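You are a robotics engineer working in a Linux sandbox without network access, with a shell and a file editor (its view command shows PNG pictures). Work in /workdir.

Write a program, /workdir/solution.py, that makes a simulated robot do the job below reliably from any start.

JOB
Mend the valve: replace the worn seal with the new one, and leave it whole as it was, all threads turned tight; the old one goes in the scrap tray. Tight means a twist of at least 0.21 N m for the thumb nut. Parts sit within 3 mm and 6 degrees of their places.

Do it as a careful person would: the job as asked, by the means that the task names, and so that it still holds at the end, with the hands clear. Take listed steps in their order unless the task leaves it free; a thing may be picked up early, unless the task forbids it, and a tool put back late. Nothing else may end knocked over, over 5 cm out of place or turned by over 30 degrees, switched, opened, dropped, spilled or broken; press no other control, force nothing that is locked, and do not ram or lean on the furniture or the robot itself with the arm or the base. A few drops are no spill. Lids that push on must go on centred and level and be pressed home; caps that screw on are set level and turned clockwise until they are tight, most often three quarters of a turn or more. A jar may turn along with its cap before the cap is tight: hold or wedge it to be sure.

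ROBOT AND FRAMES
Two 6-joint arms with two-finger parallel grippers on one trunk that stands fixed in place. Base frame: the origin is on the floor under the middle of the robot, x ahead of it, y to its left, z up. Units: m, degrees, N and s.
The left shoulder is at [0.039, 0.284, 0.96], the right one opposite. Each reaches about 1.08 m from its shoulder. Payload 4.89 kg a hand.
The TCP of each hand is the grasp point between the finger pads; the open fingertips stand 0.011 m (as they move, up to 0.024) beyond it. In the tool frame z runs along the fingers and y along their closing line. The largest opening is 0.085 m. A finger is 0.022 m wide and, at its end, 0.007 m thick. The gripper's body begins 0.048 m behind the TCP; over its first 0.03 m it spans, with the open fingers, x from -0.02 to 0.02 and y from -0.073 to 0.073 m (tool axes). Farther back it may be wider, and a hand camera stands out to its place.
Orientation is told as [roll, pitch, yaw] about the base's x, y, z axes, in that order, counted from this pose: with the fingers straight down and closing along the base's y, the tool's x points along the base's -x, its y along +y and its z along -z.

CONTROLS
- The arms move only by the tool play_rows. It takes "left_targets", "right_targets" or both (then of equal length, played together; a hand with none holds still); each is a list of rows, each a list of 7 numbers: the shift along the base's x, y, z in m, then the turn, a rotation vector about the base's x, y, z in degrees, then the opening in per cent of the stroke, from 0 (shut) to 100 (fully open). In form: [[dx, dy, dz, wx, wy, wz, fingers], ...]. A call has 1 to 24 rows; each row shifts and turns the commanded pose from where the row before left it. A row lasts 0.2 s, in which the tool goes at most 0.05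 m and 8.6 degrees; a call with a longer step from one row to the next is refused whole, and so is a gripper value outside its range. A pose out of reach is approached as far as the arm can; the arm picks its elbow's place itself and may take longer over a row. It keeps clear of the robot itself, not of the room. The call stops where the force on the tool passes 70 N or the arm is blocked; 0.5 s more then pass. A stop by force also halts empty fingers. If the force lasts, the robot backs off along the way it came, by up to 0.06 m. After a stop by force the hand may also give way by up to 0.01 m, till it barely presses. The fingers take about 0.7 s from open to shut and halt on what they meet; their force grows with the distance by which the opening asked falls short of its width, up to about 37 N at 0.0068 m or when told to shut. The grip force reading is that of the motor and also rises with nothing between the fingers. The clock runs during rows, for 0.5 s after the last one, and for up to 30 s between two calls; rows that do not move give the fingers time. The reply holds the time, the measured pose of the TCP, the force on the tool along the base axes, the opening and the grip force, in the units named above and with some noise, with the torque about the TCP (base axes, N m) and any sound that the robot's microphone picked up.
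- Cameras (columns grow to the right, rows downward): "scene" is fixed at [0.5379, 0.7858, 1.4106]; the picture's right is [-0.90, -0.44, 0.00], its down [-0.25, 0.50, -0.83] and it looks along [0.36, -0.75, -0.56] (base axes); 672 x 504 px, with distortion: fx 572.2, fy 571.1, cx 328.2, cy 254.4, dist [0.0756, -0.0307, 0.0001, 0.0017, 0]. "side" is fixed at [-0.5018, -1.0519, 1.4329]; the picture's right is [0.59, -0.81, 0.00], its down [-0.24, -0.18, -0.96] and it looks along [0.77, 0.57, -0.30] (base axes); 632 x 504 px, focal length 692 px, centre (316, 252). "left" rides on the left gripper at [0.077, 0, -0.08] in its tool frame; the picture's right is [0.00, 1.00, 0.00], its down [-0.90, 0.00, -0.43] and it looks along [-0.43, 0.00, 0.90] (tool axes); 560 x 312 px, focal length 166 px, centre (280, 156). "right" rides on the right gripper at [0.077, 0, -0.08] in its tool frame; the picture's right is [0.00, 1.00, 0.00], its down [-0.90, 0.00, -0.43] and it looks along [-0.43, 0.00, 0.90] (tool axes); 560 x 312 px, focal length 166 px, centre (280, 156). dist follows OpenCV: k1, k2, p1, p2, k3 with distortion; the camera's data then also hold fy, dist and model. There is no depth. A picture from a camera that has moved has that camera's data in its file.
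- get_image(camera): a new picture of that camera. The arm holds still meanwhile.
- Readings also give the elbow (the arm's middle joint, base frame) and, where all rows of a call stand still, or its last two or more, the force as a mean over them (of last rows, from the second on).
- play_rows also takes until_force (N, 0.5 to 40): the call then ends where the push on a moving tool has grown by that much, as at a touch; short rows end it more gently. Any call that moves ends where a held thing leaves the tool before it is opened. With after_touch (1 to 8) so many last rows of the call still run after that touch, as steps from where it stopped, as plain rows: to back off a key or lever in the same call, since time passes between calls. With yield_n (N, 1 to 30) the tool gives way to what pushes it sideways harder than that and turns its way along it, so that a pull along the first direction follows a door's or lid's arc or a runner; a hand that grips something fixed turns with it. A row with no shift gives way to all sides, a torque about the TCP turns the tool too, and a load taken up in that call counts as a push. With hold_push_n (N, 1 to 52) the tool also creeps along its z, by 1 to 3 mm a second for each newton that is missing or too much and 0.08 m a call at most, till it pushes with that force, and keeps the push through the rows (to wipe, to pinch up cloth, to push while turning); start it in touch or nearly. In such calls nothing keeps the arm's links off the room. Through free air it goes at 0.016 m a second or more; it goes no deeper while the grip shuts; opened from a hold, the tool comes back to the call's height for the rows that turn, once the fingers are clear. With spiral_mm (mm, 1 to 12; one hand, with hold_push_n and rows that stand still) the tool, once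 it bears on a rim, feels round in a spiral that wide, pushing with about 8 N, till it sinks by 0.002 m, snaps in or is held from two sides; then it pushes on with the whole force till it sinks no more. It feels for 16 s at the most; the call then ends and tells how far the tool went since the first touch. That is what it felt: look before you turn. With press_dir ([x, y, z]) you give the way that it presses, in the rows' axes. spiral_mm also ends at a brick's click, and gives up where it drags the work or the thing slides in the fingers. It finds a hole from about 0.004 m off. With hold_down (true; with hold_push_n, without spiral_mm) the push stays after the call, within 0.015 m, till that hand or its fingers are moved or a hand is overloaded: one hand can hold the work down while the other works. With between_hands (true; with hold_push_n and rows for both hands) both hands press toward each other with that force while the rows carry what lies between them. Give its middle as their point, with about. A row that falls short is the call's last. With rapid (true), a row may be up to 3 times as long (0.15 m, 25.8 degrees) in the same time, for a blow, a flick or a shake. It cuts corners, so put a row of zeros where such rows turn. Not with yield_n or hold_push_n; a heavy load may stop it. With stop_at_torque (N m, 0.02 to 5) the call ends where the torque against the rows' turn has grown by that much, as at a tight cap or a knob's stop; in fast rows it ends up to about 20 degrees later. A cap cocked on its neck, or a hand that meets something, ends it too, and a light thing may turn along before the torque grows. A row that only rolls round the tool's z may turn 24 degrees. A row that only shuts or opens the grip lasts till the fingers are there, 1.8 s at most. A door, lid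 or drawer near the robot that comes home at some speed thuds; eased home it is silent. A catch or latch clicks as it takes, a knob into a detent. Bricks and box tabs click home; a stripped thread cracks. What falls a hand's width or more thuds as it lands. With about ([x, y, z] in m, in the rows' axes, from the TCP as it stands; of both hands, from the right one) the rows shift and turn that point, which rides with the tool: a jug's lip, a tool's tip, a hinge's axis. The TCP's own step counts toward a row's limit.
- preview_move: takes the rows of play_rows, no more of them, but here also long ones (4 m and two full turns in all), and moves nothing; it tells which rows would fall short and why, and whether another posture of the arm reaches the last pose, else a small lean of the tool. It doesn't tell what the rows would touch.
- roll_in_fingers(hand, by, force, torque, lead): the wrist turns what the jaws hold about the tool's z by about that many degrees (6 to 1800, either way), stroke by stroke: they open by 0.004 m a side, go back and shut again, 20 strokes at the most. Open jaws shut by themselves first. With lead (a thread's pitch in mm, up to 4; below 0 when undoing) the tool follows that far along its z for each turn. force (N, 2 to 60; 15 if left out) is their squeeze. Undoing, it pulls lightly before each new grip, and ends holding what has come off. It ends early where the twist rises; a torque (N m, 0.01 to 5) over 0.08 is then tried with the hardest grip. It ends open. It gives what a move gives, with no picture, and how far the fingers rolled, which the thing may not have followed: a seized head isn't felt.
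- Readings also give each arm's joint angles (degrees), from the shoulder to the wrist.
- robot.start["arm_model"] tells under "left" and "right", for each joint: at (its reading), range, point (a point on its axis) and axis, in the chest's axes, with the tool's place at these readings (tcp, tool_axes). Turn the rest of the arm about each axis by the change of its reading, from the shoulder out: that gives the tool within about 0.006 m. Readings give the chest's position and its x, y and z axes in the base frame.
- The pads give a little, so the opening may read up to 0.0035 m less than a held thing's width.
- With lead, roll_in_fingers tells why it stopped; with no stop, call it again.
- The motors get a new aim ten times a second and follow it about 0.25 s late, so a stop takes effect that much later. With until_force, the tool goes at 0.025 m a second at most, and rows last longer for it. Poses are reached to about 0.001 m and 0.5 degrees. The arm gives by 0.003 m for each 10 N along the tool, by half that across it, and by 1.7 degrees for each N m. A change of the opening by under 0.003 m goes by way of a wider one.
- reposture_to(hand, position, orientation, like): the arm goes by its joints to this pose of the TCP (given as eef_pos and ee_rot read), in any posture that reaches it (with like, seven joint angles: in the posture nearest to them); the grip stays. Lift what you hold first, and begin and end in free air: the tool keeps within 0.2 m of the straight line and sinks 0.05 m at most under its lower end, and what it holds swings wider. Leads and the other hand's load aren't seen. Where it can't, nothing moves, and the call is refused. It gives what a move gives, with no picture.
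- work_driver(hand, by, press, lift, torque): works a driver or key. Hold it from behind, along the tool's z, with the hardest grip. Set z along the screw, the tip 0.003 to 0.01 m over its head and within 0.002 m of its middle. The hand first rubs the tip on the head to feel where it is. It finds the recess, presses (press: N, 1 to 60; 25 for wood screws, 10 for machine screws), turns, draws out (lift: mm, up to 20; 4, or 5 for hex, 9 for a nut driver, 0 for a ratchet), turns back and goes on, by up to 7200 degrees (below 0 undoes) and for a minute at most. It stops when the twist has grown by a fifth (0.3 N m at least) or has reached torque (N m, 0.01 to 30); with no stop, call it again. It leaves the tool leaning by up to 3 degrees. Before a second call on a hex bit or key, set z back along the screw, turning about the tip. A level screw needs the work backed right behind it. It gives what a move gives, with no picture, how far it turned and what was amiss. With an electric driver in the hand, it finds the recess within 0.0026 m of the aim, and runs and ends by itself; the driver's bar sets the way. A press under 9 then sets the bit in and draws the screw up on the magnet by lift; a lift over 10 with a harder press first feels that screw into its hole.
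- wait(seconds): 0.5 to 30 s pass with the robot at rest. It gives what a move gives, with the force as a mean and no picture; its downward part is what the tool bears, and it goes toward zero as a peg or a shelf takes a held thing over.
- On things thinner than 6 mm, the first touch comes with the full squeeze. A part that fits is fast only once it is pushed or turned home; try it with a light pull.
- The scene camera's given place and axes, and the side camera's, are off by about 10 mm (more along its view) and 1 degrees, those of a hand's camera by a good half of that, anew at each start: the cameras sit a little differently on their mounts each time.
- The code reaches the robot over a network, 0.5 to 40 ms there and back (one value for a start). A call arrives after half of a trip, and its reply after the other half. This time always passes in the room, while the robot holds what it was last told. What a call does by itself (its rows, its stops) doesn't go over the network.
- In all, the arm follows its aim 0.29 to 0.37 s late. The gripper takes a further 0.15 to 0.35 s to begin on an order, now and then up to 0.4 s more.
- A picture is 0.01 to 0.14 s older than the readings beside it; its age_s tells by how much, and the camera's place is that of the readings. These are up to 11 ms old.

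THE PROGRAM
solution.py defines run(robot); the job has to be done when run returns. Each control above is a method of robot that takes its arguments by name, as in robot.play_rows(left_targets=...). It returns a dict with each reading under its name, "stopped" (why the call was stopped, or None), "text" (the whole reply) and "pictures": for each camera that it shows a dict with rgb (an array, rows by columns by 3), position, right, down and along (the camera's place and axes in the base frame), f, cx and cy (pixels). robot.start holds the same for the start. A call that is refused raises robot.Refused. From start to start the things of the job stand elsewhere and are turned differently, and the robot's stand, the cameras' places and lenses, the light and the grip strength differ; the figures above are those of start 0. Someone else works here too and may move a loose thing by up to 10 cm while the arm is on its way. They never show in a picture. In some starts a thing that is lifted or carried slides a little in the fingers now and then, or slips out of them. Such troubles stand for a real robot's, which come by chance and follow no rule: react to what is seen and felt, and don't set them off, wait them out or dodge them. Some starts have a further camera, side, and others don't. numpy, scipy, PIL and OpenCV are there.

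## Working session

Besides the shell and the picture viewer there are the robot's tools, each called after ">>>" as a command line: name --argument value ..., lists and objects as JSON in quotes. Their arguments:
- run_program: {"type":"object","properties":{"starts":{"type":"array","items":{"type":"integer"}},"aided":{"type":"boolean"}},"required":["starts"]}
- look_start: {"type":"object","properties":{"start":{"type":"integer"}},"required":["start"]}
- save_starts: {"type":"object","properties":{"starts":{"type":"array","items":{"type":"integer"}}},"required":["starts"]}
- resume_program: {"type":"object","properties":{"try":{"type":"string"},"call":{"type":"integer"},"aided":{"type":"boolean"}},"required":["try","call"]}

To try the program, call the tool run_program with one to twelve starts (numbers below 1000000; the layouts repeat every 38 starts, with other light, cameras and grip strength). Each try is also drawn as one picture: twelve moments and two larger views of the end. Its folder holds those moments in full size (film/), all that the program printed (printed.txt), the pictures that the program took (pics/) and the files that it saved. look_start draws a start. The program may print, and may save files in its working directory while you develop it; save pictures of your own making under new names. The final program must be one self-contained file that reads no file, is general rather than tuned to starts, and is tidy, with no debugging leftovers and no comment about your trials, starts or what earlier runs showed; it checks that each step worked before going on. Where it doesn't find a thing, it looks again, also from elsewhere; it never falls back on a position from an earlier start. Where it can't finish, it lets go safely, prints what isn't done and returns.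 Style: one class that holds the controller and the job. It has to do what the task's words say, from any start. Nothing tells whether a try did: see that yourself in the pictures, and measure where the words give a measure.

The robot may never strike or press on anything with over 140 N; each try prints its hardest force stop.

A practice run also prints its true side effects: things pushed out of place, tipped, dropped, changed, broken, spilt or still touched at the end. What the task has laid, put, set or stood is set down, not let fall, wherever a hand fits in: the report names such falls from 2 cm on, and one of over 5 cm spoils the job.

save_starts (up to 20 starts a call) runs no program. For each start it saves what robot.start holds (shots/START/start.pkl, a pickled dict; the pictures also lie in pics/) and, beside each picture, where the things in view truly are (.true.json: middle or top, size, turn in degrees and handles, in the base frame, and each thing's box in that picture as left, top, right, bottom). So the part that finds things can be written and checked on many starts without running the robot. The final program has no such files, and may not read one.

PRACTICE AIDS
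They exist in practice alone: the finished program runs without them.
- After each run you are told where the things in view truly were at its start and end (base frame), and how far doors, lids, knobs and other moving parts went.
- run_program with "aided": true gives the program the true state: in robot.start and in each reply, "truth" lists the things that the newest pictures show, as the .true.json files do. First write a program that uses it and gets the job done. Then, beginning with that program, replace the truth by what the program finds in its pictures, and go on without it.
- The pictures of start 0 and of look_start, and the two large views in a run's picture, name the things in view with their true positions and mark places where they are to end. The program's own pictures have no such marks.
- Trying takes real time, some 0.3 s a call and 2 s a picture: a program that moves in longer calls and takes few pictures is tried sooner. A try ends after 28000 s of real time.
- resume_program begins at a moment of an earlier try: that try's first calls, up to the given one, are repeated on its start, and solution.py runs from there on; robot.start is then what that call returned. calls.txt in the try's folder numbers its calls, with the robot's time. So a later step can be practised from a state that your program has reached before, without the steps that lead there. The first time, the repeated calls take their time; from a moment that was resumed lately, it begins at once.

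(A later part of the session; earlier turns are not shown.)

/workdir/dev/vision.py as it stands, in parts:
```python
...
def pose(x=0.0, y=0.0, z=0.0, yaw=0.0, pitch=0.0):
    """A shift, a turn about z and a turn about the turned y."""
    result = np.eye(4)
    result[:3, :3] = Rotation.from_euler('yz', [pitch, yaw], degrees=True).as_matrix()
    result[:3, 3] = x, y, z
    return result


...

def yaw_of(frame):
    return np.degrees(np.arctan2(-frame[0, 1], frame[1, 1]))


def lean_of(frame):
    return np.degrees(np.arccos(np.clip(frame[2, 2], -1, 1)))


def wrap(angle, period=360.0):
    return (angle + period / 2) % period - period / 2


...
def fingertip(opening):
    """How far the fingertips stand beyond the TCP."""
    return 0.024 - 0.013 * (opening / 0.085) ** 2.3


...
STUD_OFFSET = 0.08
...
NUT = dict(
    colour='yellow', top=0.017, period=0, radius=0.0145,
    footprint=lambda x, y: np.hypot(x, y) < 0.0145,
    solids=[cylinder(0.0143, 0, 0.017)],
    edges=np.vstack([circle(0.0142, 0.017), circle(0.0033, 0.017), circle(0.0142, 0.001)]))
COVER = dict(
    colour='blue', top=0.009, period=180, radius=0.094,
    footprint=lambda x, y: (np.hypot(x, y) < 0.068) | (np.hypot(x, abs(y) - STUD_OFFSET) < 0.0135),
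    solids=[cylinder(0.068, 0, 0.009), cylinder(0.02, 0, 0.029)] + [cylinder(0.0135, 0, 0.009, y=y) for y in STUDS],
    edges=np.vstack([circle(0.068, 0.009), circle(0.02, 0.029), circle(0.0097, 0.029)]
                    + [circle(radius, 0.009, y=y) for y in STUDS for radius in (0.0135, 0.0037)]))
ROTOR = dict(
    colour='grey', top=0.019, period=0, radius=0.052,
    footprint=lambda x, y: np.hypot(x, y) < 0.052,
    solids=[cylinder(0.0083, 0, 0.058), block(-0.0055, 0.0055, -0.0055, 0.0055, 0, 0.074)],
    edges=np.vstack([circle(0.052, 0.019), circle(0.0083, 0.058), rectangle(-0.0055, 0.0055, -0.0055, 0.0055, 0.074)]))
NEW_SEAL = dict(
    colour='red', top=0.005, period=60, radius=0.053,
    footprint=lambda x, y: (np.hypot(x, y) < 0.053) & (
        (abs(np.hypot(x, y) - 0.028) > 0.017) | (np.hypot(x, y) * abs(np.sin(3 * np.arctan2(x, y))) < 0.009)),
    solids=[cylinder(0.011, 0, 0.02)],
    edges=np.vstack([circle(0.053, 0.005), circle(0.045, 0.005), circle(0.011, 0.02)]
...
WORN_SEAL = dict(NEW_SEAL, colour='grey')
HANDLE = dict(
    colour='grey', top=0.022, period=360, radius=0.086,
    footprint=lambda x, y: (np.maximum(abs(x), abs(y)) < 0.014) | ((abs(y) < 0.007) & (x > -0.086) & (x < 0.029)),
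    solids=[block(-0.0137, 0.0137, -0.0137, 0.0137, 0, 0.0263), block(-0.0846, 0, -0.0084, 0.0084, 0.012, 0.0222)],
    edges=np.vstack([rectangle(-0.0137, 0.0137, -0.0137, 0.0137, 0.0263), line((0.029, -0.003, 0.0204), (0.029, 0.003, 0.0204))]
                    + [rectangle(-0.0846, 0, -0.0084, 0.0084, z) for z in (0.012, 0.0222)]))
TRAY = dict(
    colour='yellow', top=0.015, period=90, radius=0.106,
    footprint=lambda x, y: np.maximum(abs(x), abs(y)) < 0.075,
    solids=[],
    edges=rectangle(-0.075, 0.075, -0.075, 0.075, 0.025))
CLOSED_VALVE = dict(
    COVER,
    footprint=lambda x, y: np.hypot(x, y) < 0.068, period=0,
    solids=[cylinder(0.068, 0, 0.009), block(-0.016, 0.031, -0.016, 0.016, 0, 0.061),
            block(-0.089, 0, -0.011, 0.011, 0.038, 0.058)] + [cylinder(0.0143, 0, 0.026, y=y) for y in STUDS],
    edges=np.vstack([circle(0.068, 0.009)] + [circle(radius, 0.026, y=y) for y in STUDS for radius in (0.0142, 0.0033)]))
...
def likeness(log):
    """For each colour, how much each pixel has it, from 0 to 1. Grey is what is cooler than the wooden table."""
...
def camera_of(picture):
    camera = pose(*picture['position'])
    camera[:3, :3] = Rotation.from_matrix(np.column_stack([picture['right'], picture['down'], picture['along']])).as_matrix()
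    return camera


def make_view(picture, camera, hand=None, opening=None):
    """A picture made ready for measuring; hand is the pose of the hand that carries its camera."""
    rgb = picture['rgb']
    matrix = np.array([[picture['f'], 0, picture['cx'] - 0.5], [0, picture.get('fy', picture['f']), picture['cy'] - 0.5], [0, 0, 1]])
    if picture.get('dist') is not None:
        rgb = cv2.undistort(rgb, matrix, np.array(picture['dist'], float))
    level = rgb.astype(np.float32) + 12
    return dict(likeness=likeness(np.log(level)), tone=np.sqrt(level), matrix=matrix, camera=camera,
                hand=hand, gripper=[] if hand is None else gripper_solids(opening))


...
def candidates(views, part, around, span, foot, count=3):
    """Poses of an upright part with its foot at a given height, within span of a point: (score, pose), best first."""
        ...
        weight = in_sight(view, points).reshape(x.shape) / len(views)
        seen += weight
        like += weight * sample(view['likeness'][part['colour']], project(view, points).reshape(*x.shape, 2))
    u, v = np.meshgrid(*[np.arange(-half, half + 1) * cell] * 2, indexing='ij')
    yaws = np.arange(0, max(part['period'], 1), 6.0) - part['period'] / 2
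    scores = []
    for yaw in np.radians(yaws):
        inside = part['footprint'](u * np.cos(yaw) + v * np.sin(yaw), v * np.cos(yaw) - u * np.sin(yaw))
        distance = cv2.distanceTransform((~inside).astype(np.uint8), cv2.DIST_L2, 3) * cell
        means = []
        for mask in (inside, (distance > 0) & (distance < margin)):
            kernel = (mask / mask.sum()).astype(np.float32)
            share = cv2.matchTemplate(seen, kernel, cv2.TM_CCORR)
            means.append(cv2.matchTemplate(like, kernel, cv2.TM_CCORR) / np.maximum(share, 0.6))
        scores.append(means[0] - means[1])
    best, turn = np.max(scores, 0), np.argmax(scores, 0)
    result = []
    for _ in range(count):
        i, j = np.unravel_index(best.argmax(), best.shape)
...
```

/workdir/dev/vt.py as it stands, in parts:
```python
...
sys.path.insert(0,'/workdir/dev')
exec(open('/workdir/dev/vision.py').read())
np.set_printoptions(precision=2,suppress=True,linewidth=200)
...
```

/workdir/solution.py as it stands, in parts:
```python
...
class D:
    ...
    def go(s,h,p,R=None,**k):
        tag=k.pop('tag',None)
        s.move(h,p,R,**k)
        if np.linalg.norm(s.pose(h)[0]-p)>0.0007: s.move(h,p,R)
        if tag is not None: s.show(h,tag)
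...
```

```bash
cd /workdir && cat > dev/control.py <<'E'


# ---------------------------------------------------------------- the job

STROKE = 0.085                  # the gripper's full opening
SHOULDER = {'left': (0.039, 0.284), 'right': (0.039, -0.284)}
REST = {'left': pose(0.5, 0.45, 1.15), 'right': pose(0.5, -0.45, 1.15)}
TRIES = 5

# Places are told in the valve's frame: its origin is in the middle of the rim, and x points away from the robot.
TABLE = -0.1
AISLE = 0.05                    # hands travel on the near side of this x, clear of the instruction card
CALIBRATION_VIEWS = [pose(z=0.2), pose(z=0.125, yaw=80), pose(0.06, z=0.12), pose(z=0.125, yaw=-80), pose(z=0.13, pitch=-28)]

PITCH = 0.001                   # of the studs' thread
THREAD = 0.0062                 # a nut rises this far before it is free
SWING = 280                     # the wrist's turn in one stroke
TIGHT, TIGHT_ENOUGH = 0.32, 0.24    # N m: the twist aimed at, and the least accepted when the fingers slip first

# home: the part's place in the valve; entry: how far above it the part first meets another;
# width: across the grip; tips: the fingertips' height over its foot; gape: the opening (%) to come and go with.
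ITEMS = {
    'handle': dict(part=HANDLE, home=pose(z=0.0333, pitch=-1), entry=0.019, width=0.028, tips=0.003, gape=55),
    'left nut': dict(part=NUT, home=pose(y=STUD_OFFSET, z=0.009), entry=0.014, width=0.028, tips=0.004, gape=55),
    'right nut': dict(part=NUT, home=pose(y=-STUD_OFFSET, z=0.009), entry=0.014, width=0.028, tips=0.004, gape=55),
    'cover': dict(part=COVER, home=pose(), entry=0.052, width=0.04, tips=0.0135, gape=72),
    'rotor': dict(part=ROTOR, home=pose(z=-0.023), entry=0.023, width=0.011, tips=0.06, gape=42),
    'worn seal': dict(part=WORN_SEAL, home=pose(z=-0.028), entry=0.028, width=0.022, tips=0.0065, gape=50),
    'new seal': dict(part=NEW_SEAL, home=pose(z=-0.028), entry=0.028, width=0.022, tips=0.0065, gape=50)}
# Where the parts wait on the table: x, and the distance sideways, on the tray's side.
PARKING = {'handle': (-0.03, 0.29), 'left nut': (0.04, 0.185), 'right nut': (-0.04, 0.185),
           'cover': (0.0, 0.47), 'rotor': (0.07, 0.29), 'worn seal': (0.1, 0.58), 'new seal': (0.0, -0.3)}


class ValveMender:
    """Moves the arms, looks through their cameras and does the job. A step that fails raises RuntimeError."""

    def __init__(self, robot):
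        self.robot = robot
        self.reading = robot.start
        self.fingers = {side: 100 for side in REST}
        self.mount = {side: np.linalg.inv(self.hand(side)) @ camera_of(robot.start['pictures'][side]) for side in REST}
        self.valve = {}         # the valve's pose, as each hand measures it
        self.items = {name: dict(item, name=name, place=None, held=None) for name, item in ITEMS.items()}
        self.tray = None
        self.side = 'right'     # the hand at work

    # ------------------------------------------------------------ arms

    def hand(self, side=None):
        side = side or self.side
        result = pose(*self.reading[side + '_eef_pos'])
        result[:3, :3] = Rotation.from_euler('xyz', self.reading[side + '_ee_rot'], degrees=True).as_matrix()
        return result

    def opening(self):
        return self.reading[self.side + '_opening']

    def torque(self):
        """The twist that resists a clockwise turn of the hand."""
        return self.reading[self.side + '_torque'][2]

    def bearing(self, frame):
        """The direction from the shoulder to a pose, which is the middle of the wrist's range of yaw there."""
        x, y = frame[:2, 3] - SHOULDER[self.side]
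        return np.degrees(np.arctan2(y, x))

    def play(self, steps, **options):
        """Play rows of shifts and turns; returns why they were stopped, if they were."""
        rows = [[*map(float, step), self.fingers[self.side]] for step in steps]
        for first in range(0, len(rows), 24):
            self.reading = self.robot.play_rows(**{self.side + '_targets': rows[first:first + 24]}, **options)
            if self.reading['stopped']:
                break
        return self.reading['stopped']

    def way(self, start, end, step=0.04):
        """Rows along the straight line between two poses, with the wrist turning the way that it can."""
        yaws = [self.bearing(frame) + wrap(yaw_of(frame) - self.bearing(frame)) for frame in (start, end)]
        leans = Rotation.from_matrix([(pose(yaw=-yaw) @ frame)[:3, :3] for yaw, frame in zip(yaws, (start, end))])
        lean = (leans[1] * leans[0].inv()).as_rotvec(degrees=True)
        shift, swing = end[:3, 3] - start[:3, 3], yaws[1] - yaws[0]
        count = int(max(np.linalg.norm(shift) / step, np.hypot(np.linalg.norm(lean), swing) / 7.5)) + 1
        turns = [Rotation.from_euler('z', yaws[0] + swing * share, degrees=True)
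                 * Rotation.from_rotvec(lean * share, degrees=True) * leans[0] for share in np.linspace(0, 1, count + 1)]
        return [[*shift / count, *(after * before.inv()).as_rotvec(degrees=True)] for before, after in zip(turns, turns[1:])]

    def feel(self, target, force, step=0.003):
        """Go slowly toward a pose; tells whether the hand met something on the way."""
        return bool(self.play(self.way(self.hand(), target, step), until_force=force))

    def move(self, target, step=0.04):
        stopped = self.play(self.way(self.hand(), target, step))
        if stopped:
            raise RuntimeError(f'the {self.side} hand was stopped ({stopped})')

    def settle(self, target):
        """Go to a pose, and correct what the arm leaves over."""
        for _ in range(5):
            error = np.linalg.inv(target) @ self.hand()
            if np.linalg.norm(error[:2, 3]) < 0.0004 and abs(error[2, 3]) < 0.0007 and max(lean_of(error), abs(yaw_of(error))) < 0.4:
                return
            self.move(target)
        if distance(self.hand(), target) > 0.003:
            raise RuntimeError(f'the {self.side} hand does not get to its place')

    def travel(self, target, clearance=0.11):
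        """Go up to a height over the valve's rim, along the aisle, and down to a pose."""
        valve, here = self.valve[self.side], self.hand()
        if np.linalg.norm((here - target)[:2, 3]) > 0.04:
            ends = [np.linalg.inv(valve) @ frame for frame in (here, target)]
            height = max(clearance, *(end[2, 3] for end in ends))
            in_aisle = abs(ends[0][1, 3] - ends[1][1, 3]) > 0.1
            for end, near in zip([ends[0], *ends, ends[1]], (False, in_aisle, in_aisle, False)):
                corner = end.copy()
                corner[0, 3], corner[2, 3] = min(end[0, 3], AISLE) if near else end[0, 3], height
                if distance(self.hand(), valve @ corner) > 0.01:
                    self.move(valve @ corner)
        self.move(target)

    def grip(self, percent):
        self.fingers[self.side] = percent
        self.play([np.zeros(6)])

    def gape(self, percent):
        if self.fingers[self.side] != percent:
            self.grip(percent)

    def reaches(self, target):
        """Whether the hand gets to a pose with some reach to spare."""
        angle = np.radians(self.bearing(target))
        here, spare = self.hand(), 0.015 * np.array([np.cos(angle), np.sin(angle), 0])
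        turn = Rotation.from_matrix(target[:3, :3] @ here[:3, :3].T).as_rotvec(degrees=True)
        row = [*map(float, [*(target[:3, 3] + spare - here[:3, 3]), *turn]), self.fingers[self.side]]
        return 'fall short' not in self.robot.preview_move(**{self.side + '_targets': [row]})['text']

    def withdraw(self):
        """Take the hand at work up and out of the way."""
        if distance(self.hand(), REST[self.side]) > 0.02:
            if self.side in self.valve:
                self.travel(self.valve[self.side] @ pose(y=self.local(self.hand())[1, 3], z=0.2))
            self.move(REST[self.side])

    def use(self, side):
        if side != self.side:
            self.withdraw()
            self.side = side

    def local(self, frame):
        return np.linalg.inv(self.valve[self.side]) @ frame

    # ------------------------------------------------------------ seeing

    def look(self):
        picture = self.robot.get_image(camera=self.side)['pictures'][self.side]
        return make_view(picture, self.hand() @ self.mount[self.side], self.hand(), self.opening())

    def valve_in(self, view, around, yaws):
        """The closed valve's pose as one view shows it near a pose, or None."""
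        found = [candidate for rise in np.arange(-0.06, 0.061, 0.015)
                 for candidate in candidates([view], CLOSED_VALVE, around[:3, 3], 0.1, around[2, 3] + rise, 1)]
        found.sort(key=lambda candidate: -candidate[0])
        fits = [fit([view], CLOSED_VALVE, place @ pose(yaw=yaw), (0.01, 0.01, 0.015, 0, 0, 6))
                for _, place in found[:4] for yaw in yaws]
        place, _, support = max(fits, key=lambda result: result[2], default=(None, None, 0))
        return place if support > 0.65 else None

    def find_valve(self):
        """Find the valve's blue cover in all cameras at once, then look at it from straight above."""
        for side in ('left', 'right'):
            views = [make_view(picture, camera_of(picture), *((self.hand(name), STROKE) if name in REST else ()))
                     for name, picture in self.robot.start['pictures'].items() if name != 'side']
        self.side = 'left'
        self.withdraw()
        self.side = 'right'
        for viewpoint in (None, pose(0.65, -0.25, 1.25), pose(0.65, 0.1, 1.25)):
            if viewpoint is not None:
                self.move(viewpoint)
                views.append(self.look())
            found = [candidate for height in np.arange(0.6, 1.05, 0.02)
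                     for candidate in candidates(views, CLOSED_VALVE, (0.7, 0), 0.4, height, 1)]
            if found:
                rough = max(found, key=lambda candidate: candidate[0])[1]
                self.move(raised(rough, 0.24))
                views.append(self.look())
                valve = self.valve_in(views[-1], rough, range(-80, 81, 10))
                if valve is not None:
                    self.valve = {side: valve for side in REST}
                    return
        raise RuntimeError('the valve is not to be seen')

    def calibrate(self):
        """Measure the valve's pose and the way the hand's camera really sits, from several sides."""
        valve, views, sightings = self.valve[self.side], [], []
        for viewpoint in CALIBRATION_VIEWS:
            self.travel(valve @ viewpoint)
            view = self.look()
            seen = self.valve_in(view, valve, [yaw_of(valve)])
            if seen is not None:
                views.append(view)
                sightings.append(seen[:3, 3])
        if len(views) < 4:
            raise RuntimeError(f'the {self.side} camera does not show the valve clearly')
        equations = np.vstack([np.hstack([np.eye(3), -view['camera'][:3, :3]]) for view in views])
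        centre, offset = np.split(np.linalg.lstsq(equations, np.concatenate(sightings), rcond=None)[0], 2)
        for view in views:
            view['camera'] = view['camera'] @ pose(*offset)
        valve, error, support = fit(views, CLOSED_VALVE, pose(*centre, yaw_of(valve)), (0.01, 0.01, 0.01, 0, 0, 5),
                                    mount_spread=(0.01, 0.01, 0.01, 1, 1, 1))
        if support < 0.6:
            raise RuntimeError(f'the views of the {self.side} camera disagree')
        self.valve[self.side], self.mount[self.side] = valve, self.mount[self.side] @ pose(*offset) @ error

    def recognise(self, view, part, guesses, spread=(0.004, 0.004, 0.0015, 0.7, 0.7, 5)):
        """The part's pose, fitted from the guess that the view bears out best; None if it bears out none."""
        best, best_merit = None, 0
        for guess in guesses:
            place, _, support = fit([view], part, guess, spread)
            share = colour_share(view, part, place)
            if support > 0.5 and share > 0.4 and support * share > best_merit:
                best, best_merit = place, support * share
        return best

    def on_table(self, view, part, span):
        """Guesses at where a part lies on the table, around the middle of a view."""
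        table = self.valve[self.side][2, 3] + TABLE
        eye, axis = view['camera'][:3, 3], view['camera'][:3, 2]
        middle = eye + axis * (table - eye[2]) / axis[2]
        return [place @ part['rest'] for _, place in candidates([view], part, middle, span, table, 8)
                if np.linalg.norm(self.local(place)[:2, 3]) > 0.1]

    def survey(self):
        """Look over the table on each side, for the scrap tray and the new seal."""
        seal = self.items['new seal']
        for x, y, z in ((0.03, 0.33, 0.2), (-0.03, 0.45, 0.15), (0.03, 0.2, 0.15), (-0.05, 0.33, 0.3)):
            for side in (self.side, other(self.side)):
                if self.tray is None or seal['place'] is None:
                    self.use(side)
                    self.travel(self.valve[side] @ pose(x, y if side == 'left' else -y, z))
                    view = self.look()
                    if self.tray is None:
                        self.tray = self.recognise(view, TRAY, self.on_table(view, TRAY, 0.35))
                    if seal['place'] is None:
                        seal['place'] = self.recognise(view, NEW_SEAL, self.on_table(view, NEW_SEAL, 0.3))
        if self.tray is None or seal['place'] is None:
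            raise RuntimeError('the scrap tray or the new seal is not to be seen')
        for item in self.items.values():
            item['side'] = 'left' if self.local(seal['place'] if item is seal else self.tray)[1, 3] > 0 else 'right'
            if item is not seal:
                item['place'] = self.home(item)

    def home(self, item):
        return self.valve[item['side']] @ item['home']

    def parking(self, item):
        x, y = PARKING[item['name']]
        return self.valve[item['side']] @ pose(x, y * np.sign(self.local(self.tray)[1, 3]), TABLE) @ item['part']['rest']

    def spot(self, item, view):
        """Where a view shows an item: where it was last known to be, or else on the table or in the valve."""
        part = item['part']
        place = self.recognise(view, part, [item['place']])
        if place is None:
            twins = [twin['place'] for twin in self.items.values() if twin['part'] is part and twin is not item]
            guesses = self.on_table(view, part, 0.22) + [self.home(item)]
            place = self.recognise(view, part, [guess for guess in guesses if all(distance(guess, twin) > 0.015 for twin in twins)])
        if place is not None and part['period'] < 360:
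            turn = wrap(yaw_of(self.local(place)), part['period']) if part['period'] else 0
            place = place @ pose(yaw=turn - yaw_of(self.local(place)))
        return place

    def find(self, item):
        """Look for an item from above its last known place, then from higher up and from other places."""
        valve, last = self.valve[self.side], self.local(item['place'])[:3, 3]
        outward = 1 if self.side == 'left' else -1
        x, y = min(last[0], AISLE), last[1]
        viewpoints = [(x, y, 0.12), (x - 0.06, y, 0.2), (x, y + 0.12, 0.14), (x, y - 0.12, 0.14)]
        viewpoints += [(0.03, outward * across, 0.2) for across in (-0.2, 0.0, 0.2, 0.4)]
        for index, viewpoint in enumerate(viewpoints):
            if index or np.linalg.norm((self.hand() - item['place'])[:2, 3]) > 0.06:
                self.travel(valve @ pose(*viewpoint))
            place = self.spot(item, self.look())
            if place is not None:
                item['place'] = place
                return place
        raise RuntimeError(f"the {item['name']} is not to be seen")

    def measure_hold(self, item):
        """See how the item sits in the fingers now."""
        if self.opening() < 0.004:
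            raise RuntimeError(f"the {item['name']} has slipped out of the fingers")
        view, part, hand = self.look(), item['part'], self.hand()
        pads = hand @ pose(z=-0.016)
        spread = (0.003, 0.0007, 0.003, 0.7, 4, 0.3 if part['period'] in (0, 360) else 4)
        slides = [pose()] + [pose(x, 0, z, 0, pitch) for x in (-0.005, 0, 0.005) for z in (0, -0.006) for pitch in (-12, 0, 12)]
        best, best_support = None, 0.45
        for slide in slides:
            place, _, support = fit([view], part, pads @ slide @ np.linalg.inv(pads) @ hand @ item['held'], spread, frame=pads)
            if support > best_support and colour_share(view, part, place) > 0.3:
                best, best_support = place, support + 0.03
            if best_support > 0.7:
                break
        if best is None:
            raise RuntimeError(f"the {item['name']} is not seen in the fingers")
        item['held'] = np.linalg.inv(hand) @ best

    # ------------------------------------------------------------ handling

    @staticmethod
    def grasp(item, tilt=0):
        """The hand's pose in the item's frame, with the fingers leaning away from the robot by tilt."""
        sin, cos = np.sin(np.radians(tilt)), np.cos(np.radians(tilt))
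        return pose(-0.021 * sin, 0, item['tips'] + fingertip(item['width']) * cos + 0.011 * sin, pitch=-tilt)

    def approach(self, item, goal):
        """Come to just over an item, following it if it has been moved; returns the hand's pose for gripping it."""
        self.gape(item['gape'])
        for _ in range(TRIES):
            place = item['place']
            tilt = next((tilt for tilt in (0, 15, 25) if all(
                self.reaches(raised(frame @ self.grasp(item, tilt), 0.1)) for frame in (place, goal))), 35)
            self.travel(raised(place @ self.grasp(item, tilt), 0.065))
            if distance(self.find(item), place) < 0.012 and distance(self.hand(), place @ self.grasp(item, tilt)) < 0.08:
                return item['place'] @ self.grasp(item, tilt)
        raise RuntimeError(f"the {item['name']} does not stay in its place")

    def close_on(self, item, grasp):
        self.grip(0)
        if abs(self.opening() - item['width']) > 0.005:
            self.grip(item['gape'])
            raise RuntimeError(f"the fingers did not close on the {item['name']}")
        item['held'] = np.linalg.inv(grasp) @ item['place']

    def pick(self, item, goal):
        grasp = self.approach(item, goal)
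        self.move(raised(grasp, 0.022), step=0.015)
        if self.feel(grasp, 6, step=0.005) and distance(self.hand(), grasp) > 0.003:
            raise RuntimeError(f"something is in the way of the {item['name']}")
        if item['part'] is NUT and distance(item['place'], self.home(item)) < 0.012:
            self.unscrew(item)
            return
        self.settle(grasp)
        self.close_on(item, grasp)
        rise = item['entry'] + 0.005 if distance(item['place'], self.home(item)) < 0.02 else 0.01
        if self.feel(raised(grasp, rise), 20, step=0.005):
            raise RuntimeError(f"the {item['name']} does not come away")

    def carry(self, item, goal, height):
        """Bring the item to a height over its goal, and see how it sits in the fingers."""
        self.travel(raised(goal, height) @ np.linalg.inv(item['held']), 0.075 - item['held'][2, 3])
        self.measure_hold(item)

    def release(self, item):
        item['place'], item['held'] = self.hand() @ item['held'], None
        self.grip(item['gape'])
        self.move(raised(self.hand(), 0.03), step=0.01)
        self.move(raised(self.hand(), 0.035))

    def set_down(self, item, goal):
        """Lower the item until it stands on the table or in the tray, and let go."""
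        self.carry(item, goal, 0.04)
        target = goal @ np.linalg.inv(item['held'])
        self.move(raised(target, 0.012), step=0.01)
        touched = self.feel(raised(target, -0.008), 3)
        if not touched or self.hand()[2, 3] > target[2, 3] + 0.006:
            raise RuntimeError(f"the {item['name']} does not come to stand")
        self.release(item)

    def insert(self, item, goal):
        """Lower the item into its place in the valve, feeling for the way in where it catches."""
        entry = item['entry'] + (self.home(item) - goal)[2, 3]
        for _ in range(3):
            self.carry(item, goal, entry + 0.014)
            target = goal @ np.linalg.inv(item['held'])
            aside = np.zeros(2)
            if item['part'] is COVER:       # it has to get onto the rotor's shaft first, wherever that stands
                aside = (self.items['rotor']['place'] - goal)[:2, 3]
            self.settle(pose(*aside, entry + 0.003) @ target)
            for height in np.append(np.arange(entry - 0.002, 0, -0.005), -0.004):
                if self.feel(pose(*aside * (height > 0.028), height) @ target, 4, step=0.002):
                    break
            for _ in range(3):
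                short = (self.hand() - target)[2, 3]
                if short < 0.002:
                    self.release(item)
                    return
                self.play([np.zeros(6)] * 3, hold_push_n=6, spiral_mm=3)
                if short - (self.hand() - target)[2, 3] < 0.001:
                    break
            self.feel(raised(self.hand(), entry + 0.005 - (self.hand() - target)[2, 3]), 20, step=0.005)
        raise RuntimeError(f"the {item['name']} does not go into its place")

    def recover(self):
        """After a step has failed: set down what the hand still holds, open it and lift it clear."""
        for item in self.items.values():
            if item['held'] is not None:
                if self.opening() > 0.004:
                    target = self.parking(item) @ np.linalg.inv(item['held'])
                    self.travel(raised(target, 0.04), 0.085 - item['held'][2, 3])
                    self.feel(raised(target, -0.015), 3)
                self.release(item)
        if self.side in self.valve and self.local(self.hand())[2, 3] < 0.11:
            self.move(raised(self.hand(), 0.11 - self.local(self.hand())[2, 3]), step=0.015)

    def bring(self, item, goal, tolerance, put):
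        """Move an item to its goal, again if need be, until it is seen there."""
        self.use(item['side'])
        if distance(self.find(item), goal) > tolerance:
            self.pick(item, goal)
            put(item, goal)
            if distance(self.find(item), goal) > tolerance:
                raise RuntimeError(f"the {item['name']} is not where it was put")

    # ------------------------------------------------------------ thumb nuts

    def wind_up(self, item, rise, way):
        """Turn the open hand back for a new stroke in the given direction, and grip the nut."""
        self.gape(item['gape'])
        nut = raised(self.home(item), rise)
        grasp = nut @ pose(yaw=self.bearing(nut) - yaw_of(nut) - way * SWING / 2) @ self.grasp(item)
        turn = wrap(yaw_of(grasp) - self.bearing(nut)) - wrap(yaw_of(self.hand()) - self.bearing(nut))
        count = int(abs(turn) / 20) + 1
        self.play([[0, 0, 0, 0, 0, turn / count]] * count)
        self.settle(grasp)
        self.grip(0)
        if abs(self.opening() - item['width']) > 0.005:
            self.grip(item['gape'])
            raise RuntimeError(f"the fingers did not close on the {item['name']}")

    def turn_nut(self, angle, count, **options):
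        """Turn the gripped nut in equal rows, following its thread; anticlockwise counts as positive."""
        return self.play([[0, 0, PITCH * angle / count / 360, 0, 0, angle / count]] * count, **options)

    def unscrew(self, item):
        """Undo a nut stroke by stroke until it comes off at a light pull."""
        rise = np.clip((item['place'] - self.home(item))[2, 3], 0, THREAD)
        for _ in range(16):
            self.wind_up(item, min(rise, THREAD), 1)
            self.turn_nut(SWING, 14)
            rise += PITCH * SWING / 360
            if rise > THREAD - 0.001:
                before = self.hand()
                if not self.feel(raised(before, 0.004), 4, step=0.001) and not self.feel(raised(before, 0.02), 6):
                    item['held'] = np.linalg.inv(self.grasp(item))
                    return
                self.move(before)
        self.grip(item['gape'])
        raise RuntimeError(f"the {item['name']} does not come off")

    def screw_down(self, item):
        """Run a nut down its stud, and turn it on in small steps until it is tight."""
        self.use(item['side'])
        home = self.home(item)
        self.gape(item['gape'])
        self.travel(raised(home @ self.grasp(item), 0.065))
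        rise = (self.find(item) - home)[2, 3]
        if distance(item['place'], home) > 0.01:
            raise RuntimeError(f"the {item['name']} is not on its stud")
        self.move(raised(home @ self.grasp(item), 0.02), step=0.015)
        self.feel(raised(home @ self.grasp(item), max(rise, 0)), 6, step=0.005)
        twists, left, slow = [], 0, rise < 0.001
        for _ in range(150):
            if left < 5:
                self.wind_up(item, max(rise, 0), -1)
                left = SWING
            before = yaw_of(self.hand())
            if slow:
                self.turn_nut(-4, 1)
                twists.append(self.torque())
            else:
                self.play([[0, 0, -0.0005, 0, 0, 0]]) if rise > THREAD - 0.002 else None
                slow = self.turn_nut(-left, int(left / (20 if rise > 0.002 else 10)) + 1, stop_at_torque=0.12)
                slow = bool(slow) or self.torque() > 0.13
            turned = (before - yaw_of(self.hand()) + 20) % 360 - 20
            left, rise = left - turned, rise - PITCH * turned / 360
            means = np.convolve(twists, np.ones(4) / 4, 'valid') if len(twists) >= 4 else np.zeros(1)
            if means[-1] > TIGHT or len(twists) >= 30:
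                break
            if len(twists) >= 6 and means.max() < 0.1:
                twists, slow = [], False
        self.turn_nut(1, 1)
        self.grip(item['gape'])
        self.move(raised(self.hand(), 0.03), step=0.01)
        self.move(raised(home @ self.grasp(item), 0.065))
        item['place'] = home
        if distance(self.find(item), home) > 0.002:
            raise RuntimeError(f"the {item['name']} is not down on the cover")
        if means.max() < TIGHT_ENOUGH:
            raise RuntimeError(f"the {item['name']} does not get tight")

    # ------------------------------------------------------------ steps

    def take_off(self, name):
        item = self.items[name]
        self.bring(item, self.parking(item), 0.02, self.set_down)

    def scrap(self):
        self.bring(self.items['worn seal'], raised(pose(-0.006) @ level(self.tray, yaw_of(self.valve[self.side])), 0.004), 0.02, self.set_down)

    def put_in(self, name):
        item = self.items[name]
        self.bring(item, self.home(item), 0.0025, self.insert)

    def fasten(self, name):
        item = self.items[name]
        self.use(item['side'])
        if distance(item['place'], self.home(item)) > 0.01:
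            self.bring(item, raised(self.home(item), THREAD), 0.003, self.insert)
        self.screw_down(item)

    def prepare(self, side):
        self.use(side)
        self.calibrate()

    def attempt(self, step, *arguments):
        """Do a step, and do it anew when it fails; tells whether it is done."""
        for _ in range(TRIES):
            try:
                step(*arguments)
                return True
            except (RuntimeError, self.robot.Refused) as trouble:
                print(f'Trouble: {trouble}.')
            try:
                self.recover()
            except (RuntimeError, self.robot.Refused) as trouble:
                print(f'Trouble: {trouble}.')
        return False

    def work(self):
        nuts = ('right nut', 'left nut')
        steps = [('find the valve', self.find_valve)]
        steps += [(f'calibrate the {side} camera', self.prepare, side) for side in ('right', 'left')]
        steps += [('find the scrap tray and the new seal', self.survey)]
        steps += [(f'take off the {name}', self.take_off, name) for name in ('handle', *nuts, 'cover', 'rotor')]
        steps += [('put the worn seal in the scrap tray', self.scrap)]
        steps += [(f'put in the {name}', self.put_in, name) for name in ('new seal', 'rotor', 'cover')]
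        steps += [(f'screw down the {name}', self.fasten, name) for name in nuts]
        steps += [('put on the handle', self.put_in, 'handle')]
        while steps and self.attempt(*steps[0][1:]):
            steps.pop(0)
        self.attempt(self.withdraw)
        print('Not done: ' + '; '.join(step[0] for step in steps) + '.' if steps else 'The valve is mended.')


def run(robot):
    ValveMender(robot).work()
E
python - <<'E'
s=open('/workdir/dev/vision.py').read()
def rep(a,b):
    global s
    assert s.count(a)==1,a
    s=s.replace(a,b)
rep("def yaw_of(frame):",'''def raised(frame, height):
    return pose(z=height) @ frame


def level(frame, yaw):
    return pose(*frame[:3, 3], yaw)


def distance(first, second):
    return np.linalg.norm((first - second)[:3, 3])


def other(side):
    return 'left' if side == 'right' else 'right'


def yaw_of(frame):''')
rep("""        distance = cv2.distanceTransform((~inside).astype(np.uint8), cv2.DIST_L2, 3) * cell""","""        away = cv2.distanceTransform((~inside).astype(np.uint8), cv2.DIST_L2, 3) * cell""")
rep("(distance > 0) & (distance < margin)","(away > 0) & (away < margin)")
rep("    level = rgb.astype(np.float32) + 12\n    return dict(likeness=likeness(np.log(level)), tone=np.sqrt(level),","    light = rgb.astype(np.float32) + 12\n    return dict(likeness=likeness(np.log(light)), tone=np.sqrt(light),")
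rep("radius=0.0145,\n","radius=0.0145, rest=pose(),\n")
rep("radius=0.094,\n","radius=0.094, rest=pose(),\n")
rep("radius=0.052,\n","radius=0.052, rest=pose(),\n")
rep("radius=0.053,\n","radius=0.053, rest=pose(),\n")
rep("radius=0.086,\n","radius=0.086, rest=pose(z=0.002, pitch=-8),\n")
rep("radius=0.106,\n","radius=0.106, rest=pose(),\n")
open('/workdir/dev/vision.py','w').write(s)
E
cat > dev/hooks.py <<'E'


# ================= development hooks =================
import pickle, time as _time, traceback
np.set_printoptions(precision=1, suppress=True, linewidth=220)
_LOG = open('log.txt', 'w')
_S = dict(n=0, truth=None, m=None, depth=0)
def _six(T): return np.r_[T[:3, 3] * 1000, Rotation.from_matrix(T[:3, :3]).as_rotvec(degrees=True)]
def _log(*a):
    m = _S['m']
    print('%7.1f' % (m.reading['time'] if m else 0), ' ' * _S['depth'], *a, file=_LOG, flush=True)
_print = print
def print(*a, **k):
    _print(*a, **k)
    if 'file' not in k: _log('PRINT', *a)
_NAMES = {'handle': 'valve handle', 'left nut': 'thumb nut', 'right nut': 'thumb nut', 'cover': 'valve cover', 'rotor': 'valve rotor', 'worn seal': 'worn seal', 'new seal': 'new seal'}
def _truth(item, place):
    c = [t for t in _S['truth'] or [] if t['name'] == _NAMES[item['name']]]
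    if not c: return ''
    t = min(c, key=lambda t: np.linalg.norm(np.array(t['centre']) - place[:3, 3]))
    P = pose(*t['centre'][:2], t['foot_top_z'][0], t['yaw'] + 90)
    if item['name'] == 'handle': P = pose(*t['centre'], t['yaw'] + 90, -t['tilt']) @ pose(.0285, 0, -.013)
    return 'truth %s yaw %.0f tilt %s err %s' % (P[:3, 3] * 1000, t['yaw'] + 90, t['tilt'], (place - P)[:3, 3] * 1000)
def _wrap(name, after=None):
    f = getattr(ValveMender, name)
    def g(self, *a, **k):
        _S['m'] = self
        tag = name + ' ' + ' '.join(x['name'] if isinstance(x, dict) and 'name' in x else x if isinstance(x, str) else '' for x in a)
        if after is None: _log('>', tag)
        _S['depth'] += 1
        try:
            r = f(self, *a, **k)
        finally:
            _S['depth'] -= 1
        if after is not None:
            out = after(self, r, *a, **k)
            if out: _log(tag, out)
        return r
    setattr(ValveMender, name, g)
def _state(m):
    r, h = m.reading, m.side
    L = m.local(m.hand()) if h in m.valve else m.hand()
    return '%s %s F%s T%s op %.1f/%.0f' % (h[0], _six(L), r[h + '_force'], r[h + '_torque'], r[h + '_opening'] * 1000, r[h + '_grasp_force'])
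def _played(m, r, steps, **k):
    extra = [x[:110] for x in m.reading['text'].split('\n') if not x.startswith(('left_', 'right_', 'chest', 'time', 'stopped')) and 'joints allow' not in x]
    return '%d %s %s %s %s' % (len(steps), k or '', _state(m), 'STOP ' + r[:150] if r else '', extra or '')
def _look(self):
    r = self.robot.get_image(camera=self.side); _S['truth'] = r.get('truth'); picture = r['pictures'][self.side]
    a = (picture, self.hand() @ self.mount[self.side], self.hand(), self.opening())
    _S['n'] += 1
    pickle.dump((dict(picture, rgb=cv2.imencode('.png', picture['rgb'])[1]), *a[1:], _S['truth'], self.valve.get(self.side)), open('v%03d.pkl' % _S['n'], 'wb'))
    _log('LOOK', _S['n'])
    return make_view(*a)
ValveMender.look = _look
_fit, _share = fit, colour_share
def fit(*a, **k):
    r = _fit(*a, **k); _S['fits'] = _S.get('fits', []) + [round(float(r[2]), 2)]; return r
def colour_share(*a):
    r = _share(*a); _S['fits'][-1] = (_S['fits'][-1], round(float(r), 2)); return r
def _fits():
    f = _S.pop('fits', []); return str(f if len(f) < 12 else sorted(f, key=lambda x: -(x[0] if isinstance(x, tuple) else x))[:5] + [len(f)])
for _n in ('take_off', 'scrap', 'put_in', 'fasten', 'survey', 'pick', 'set_down', 'insert', 'recover', 'unscrew', 'screw_down', 'release'): _wrap(_n)
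_wrap('play', _played)
_wrap('reaches', lambda m, r, t: '' if r else 'NO %s' % _six(t))
_wrap('valve_in', lambda m, r, *a: '%s %s' % (None if r is None else _six(r), _fits()))
_wrap('calibrate', lambda m, r: '%s mount %s %s' % (_six(m.valve[m.side]), _six(m.mount[m.side]), _fits()))
_wrap('recognise', lambda m, r, *a: '%s %s' % (None if r is None else _six(m.local(r)), _fits()))
_wrap('spot', lambda m, r, item, v: 'none' if r is None else _truth(item, r))
_wrap('measure_hold', lambda m, r, item: 'held %s %s %s' % (_six(item['held']), _fits(), _truth(item, m.hand() @ item['held'])))
def run(robot):
    try:
        m = ValveMender(robot); _S['m'] = m; m.work(); print('time', m.reading['time'], 'pictures', _S['n'])
    except Exception:
        print(traceback.format_exc())
E
cat > build.sh <<'E'
#!/bin/bash
cd /workdir
if [ "$1" = final ]; then cat dev/vision.py dev/control.py > solution.py; else cat dev/vision.py dev/control.py dev/hooks.py > solution.py; fi
python -m py_compile solution.py && wc -l solution.py
E
chmod +x build.sh; ./build.sh
```

```text
956 solution.py
```

>>> run_program --starts '[0]' --aided true

```text
start 0: the program ran to its end; ended at 964 s after 715 calls; force stops 0; side effects: none; picture: runs/014_start0/film.png
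truly, at the start (base frame, m): new seal middle [0.906, 0.36, 0.75], turned 47.0 degrees; valve cover middle [0.75, -0.1, 0.854], turned -90.0 degrees; valve handle middle [0.722, -0.1, 0.886], turned -90.0 degrees; thumb nut middle [0.75, -0.02, 0.857], turned -90.0 degrees; thumb nut middle [0.75, -0.18, 0.857], turned -90.0 degrees; scrap tray top [1.04, -0.43, 0.744], turned -90.0 degrees
truly, at the end (base frame, m): new seal middle [0.75, -0.1, 0.822], turned 30.0 degrees; valve rotor middle [0.749, -0.1, 0.855], turned -90.0 degrees; valve cover middle [0.75, -0.1, 0.854], turned -90.0 degrees; valve handle middle [0.722, -0.1, 0.886], turned -90.0 degrees; thumb nut middle [0.75, -0.02, 0.857], turned 166.0 degrees; thumb nut middle [0.75, -0.18, 0.857], turned 107.0 degrees; worn seal middle [1.039, -0.43, 0.754], turned -90.0 degrees; scrap tray top [1.04, -0.43, 0.744], turned -90.0 degrees
Trouble: the fingers did not close on the rotor.
Trouble: the right hand was stopped (stopped in row 5 (right hand): the held thing left the tool; the commanded pose is now the measured one).
The valve is mended.
time 964.2 pictures 69
```

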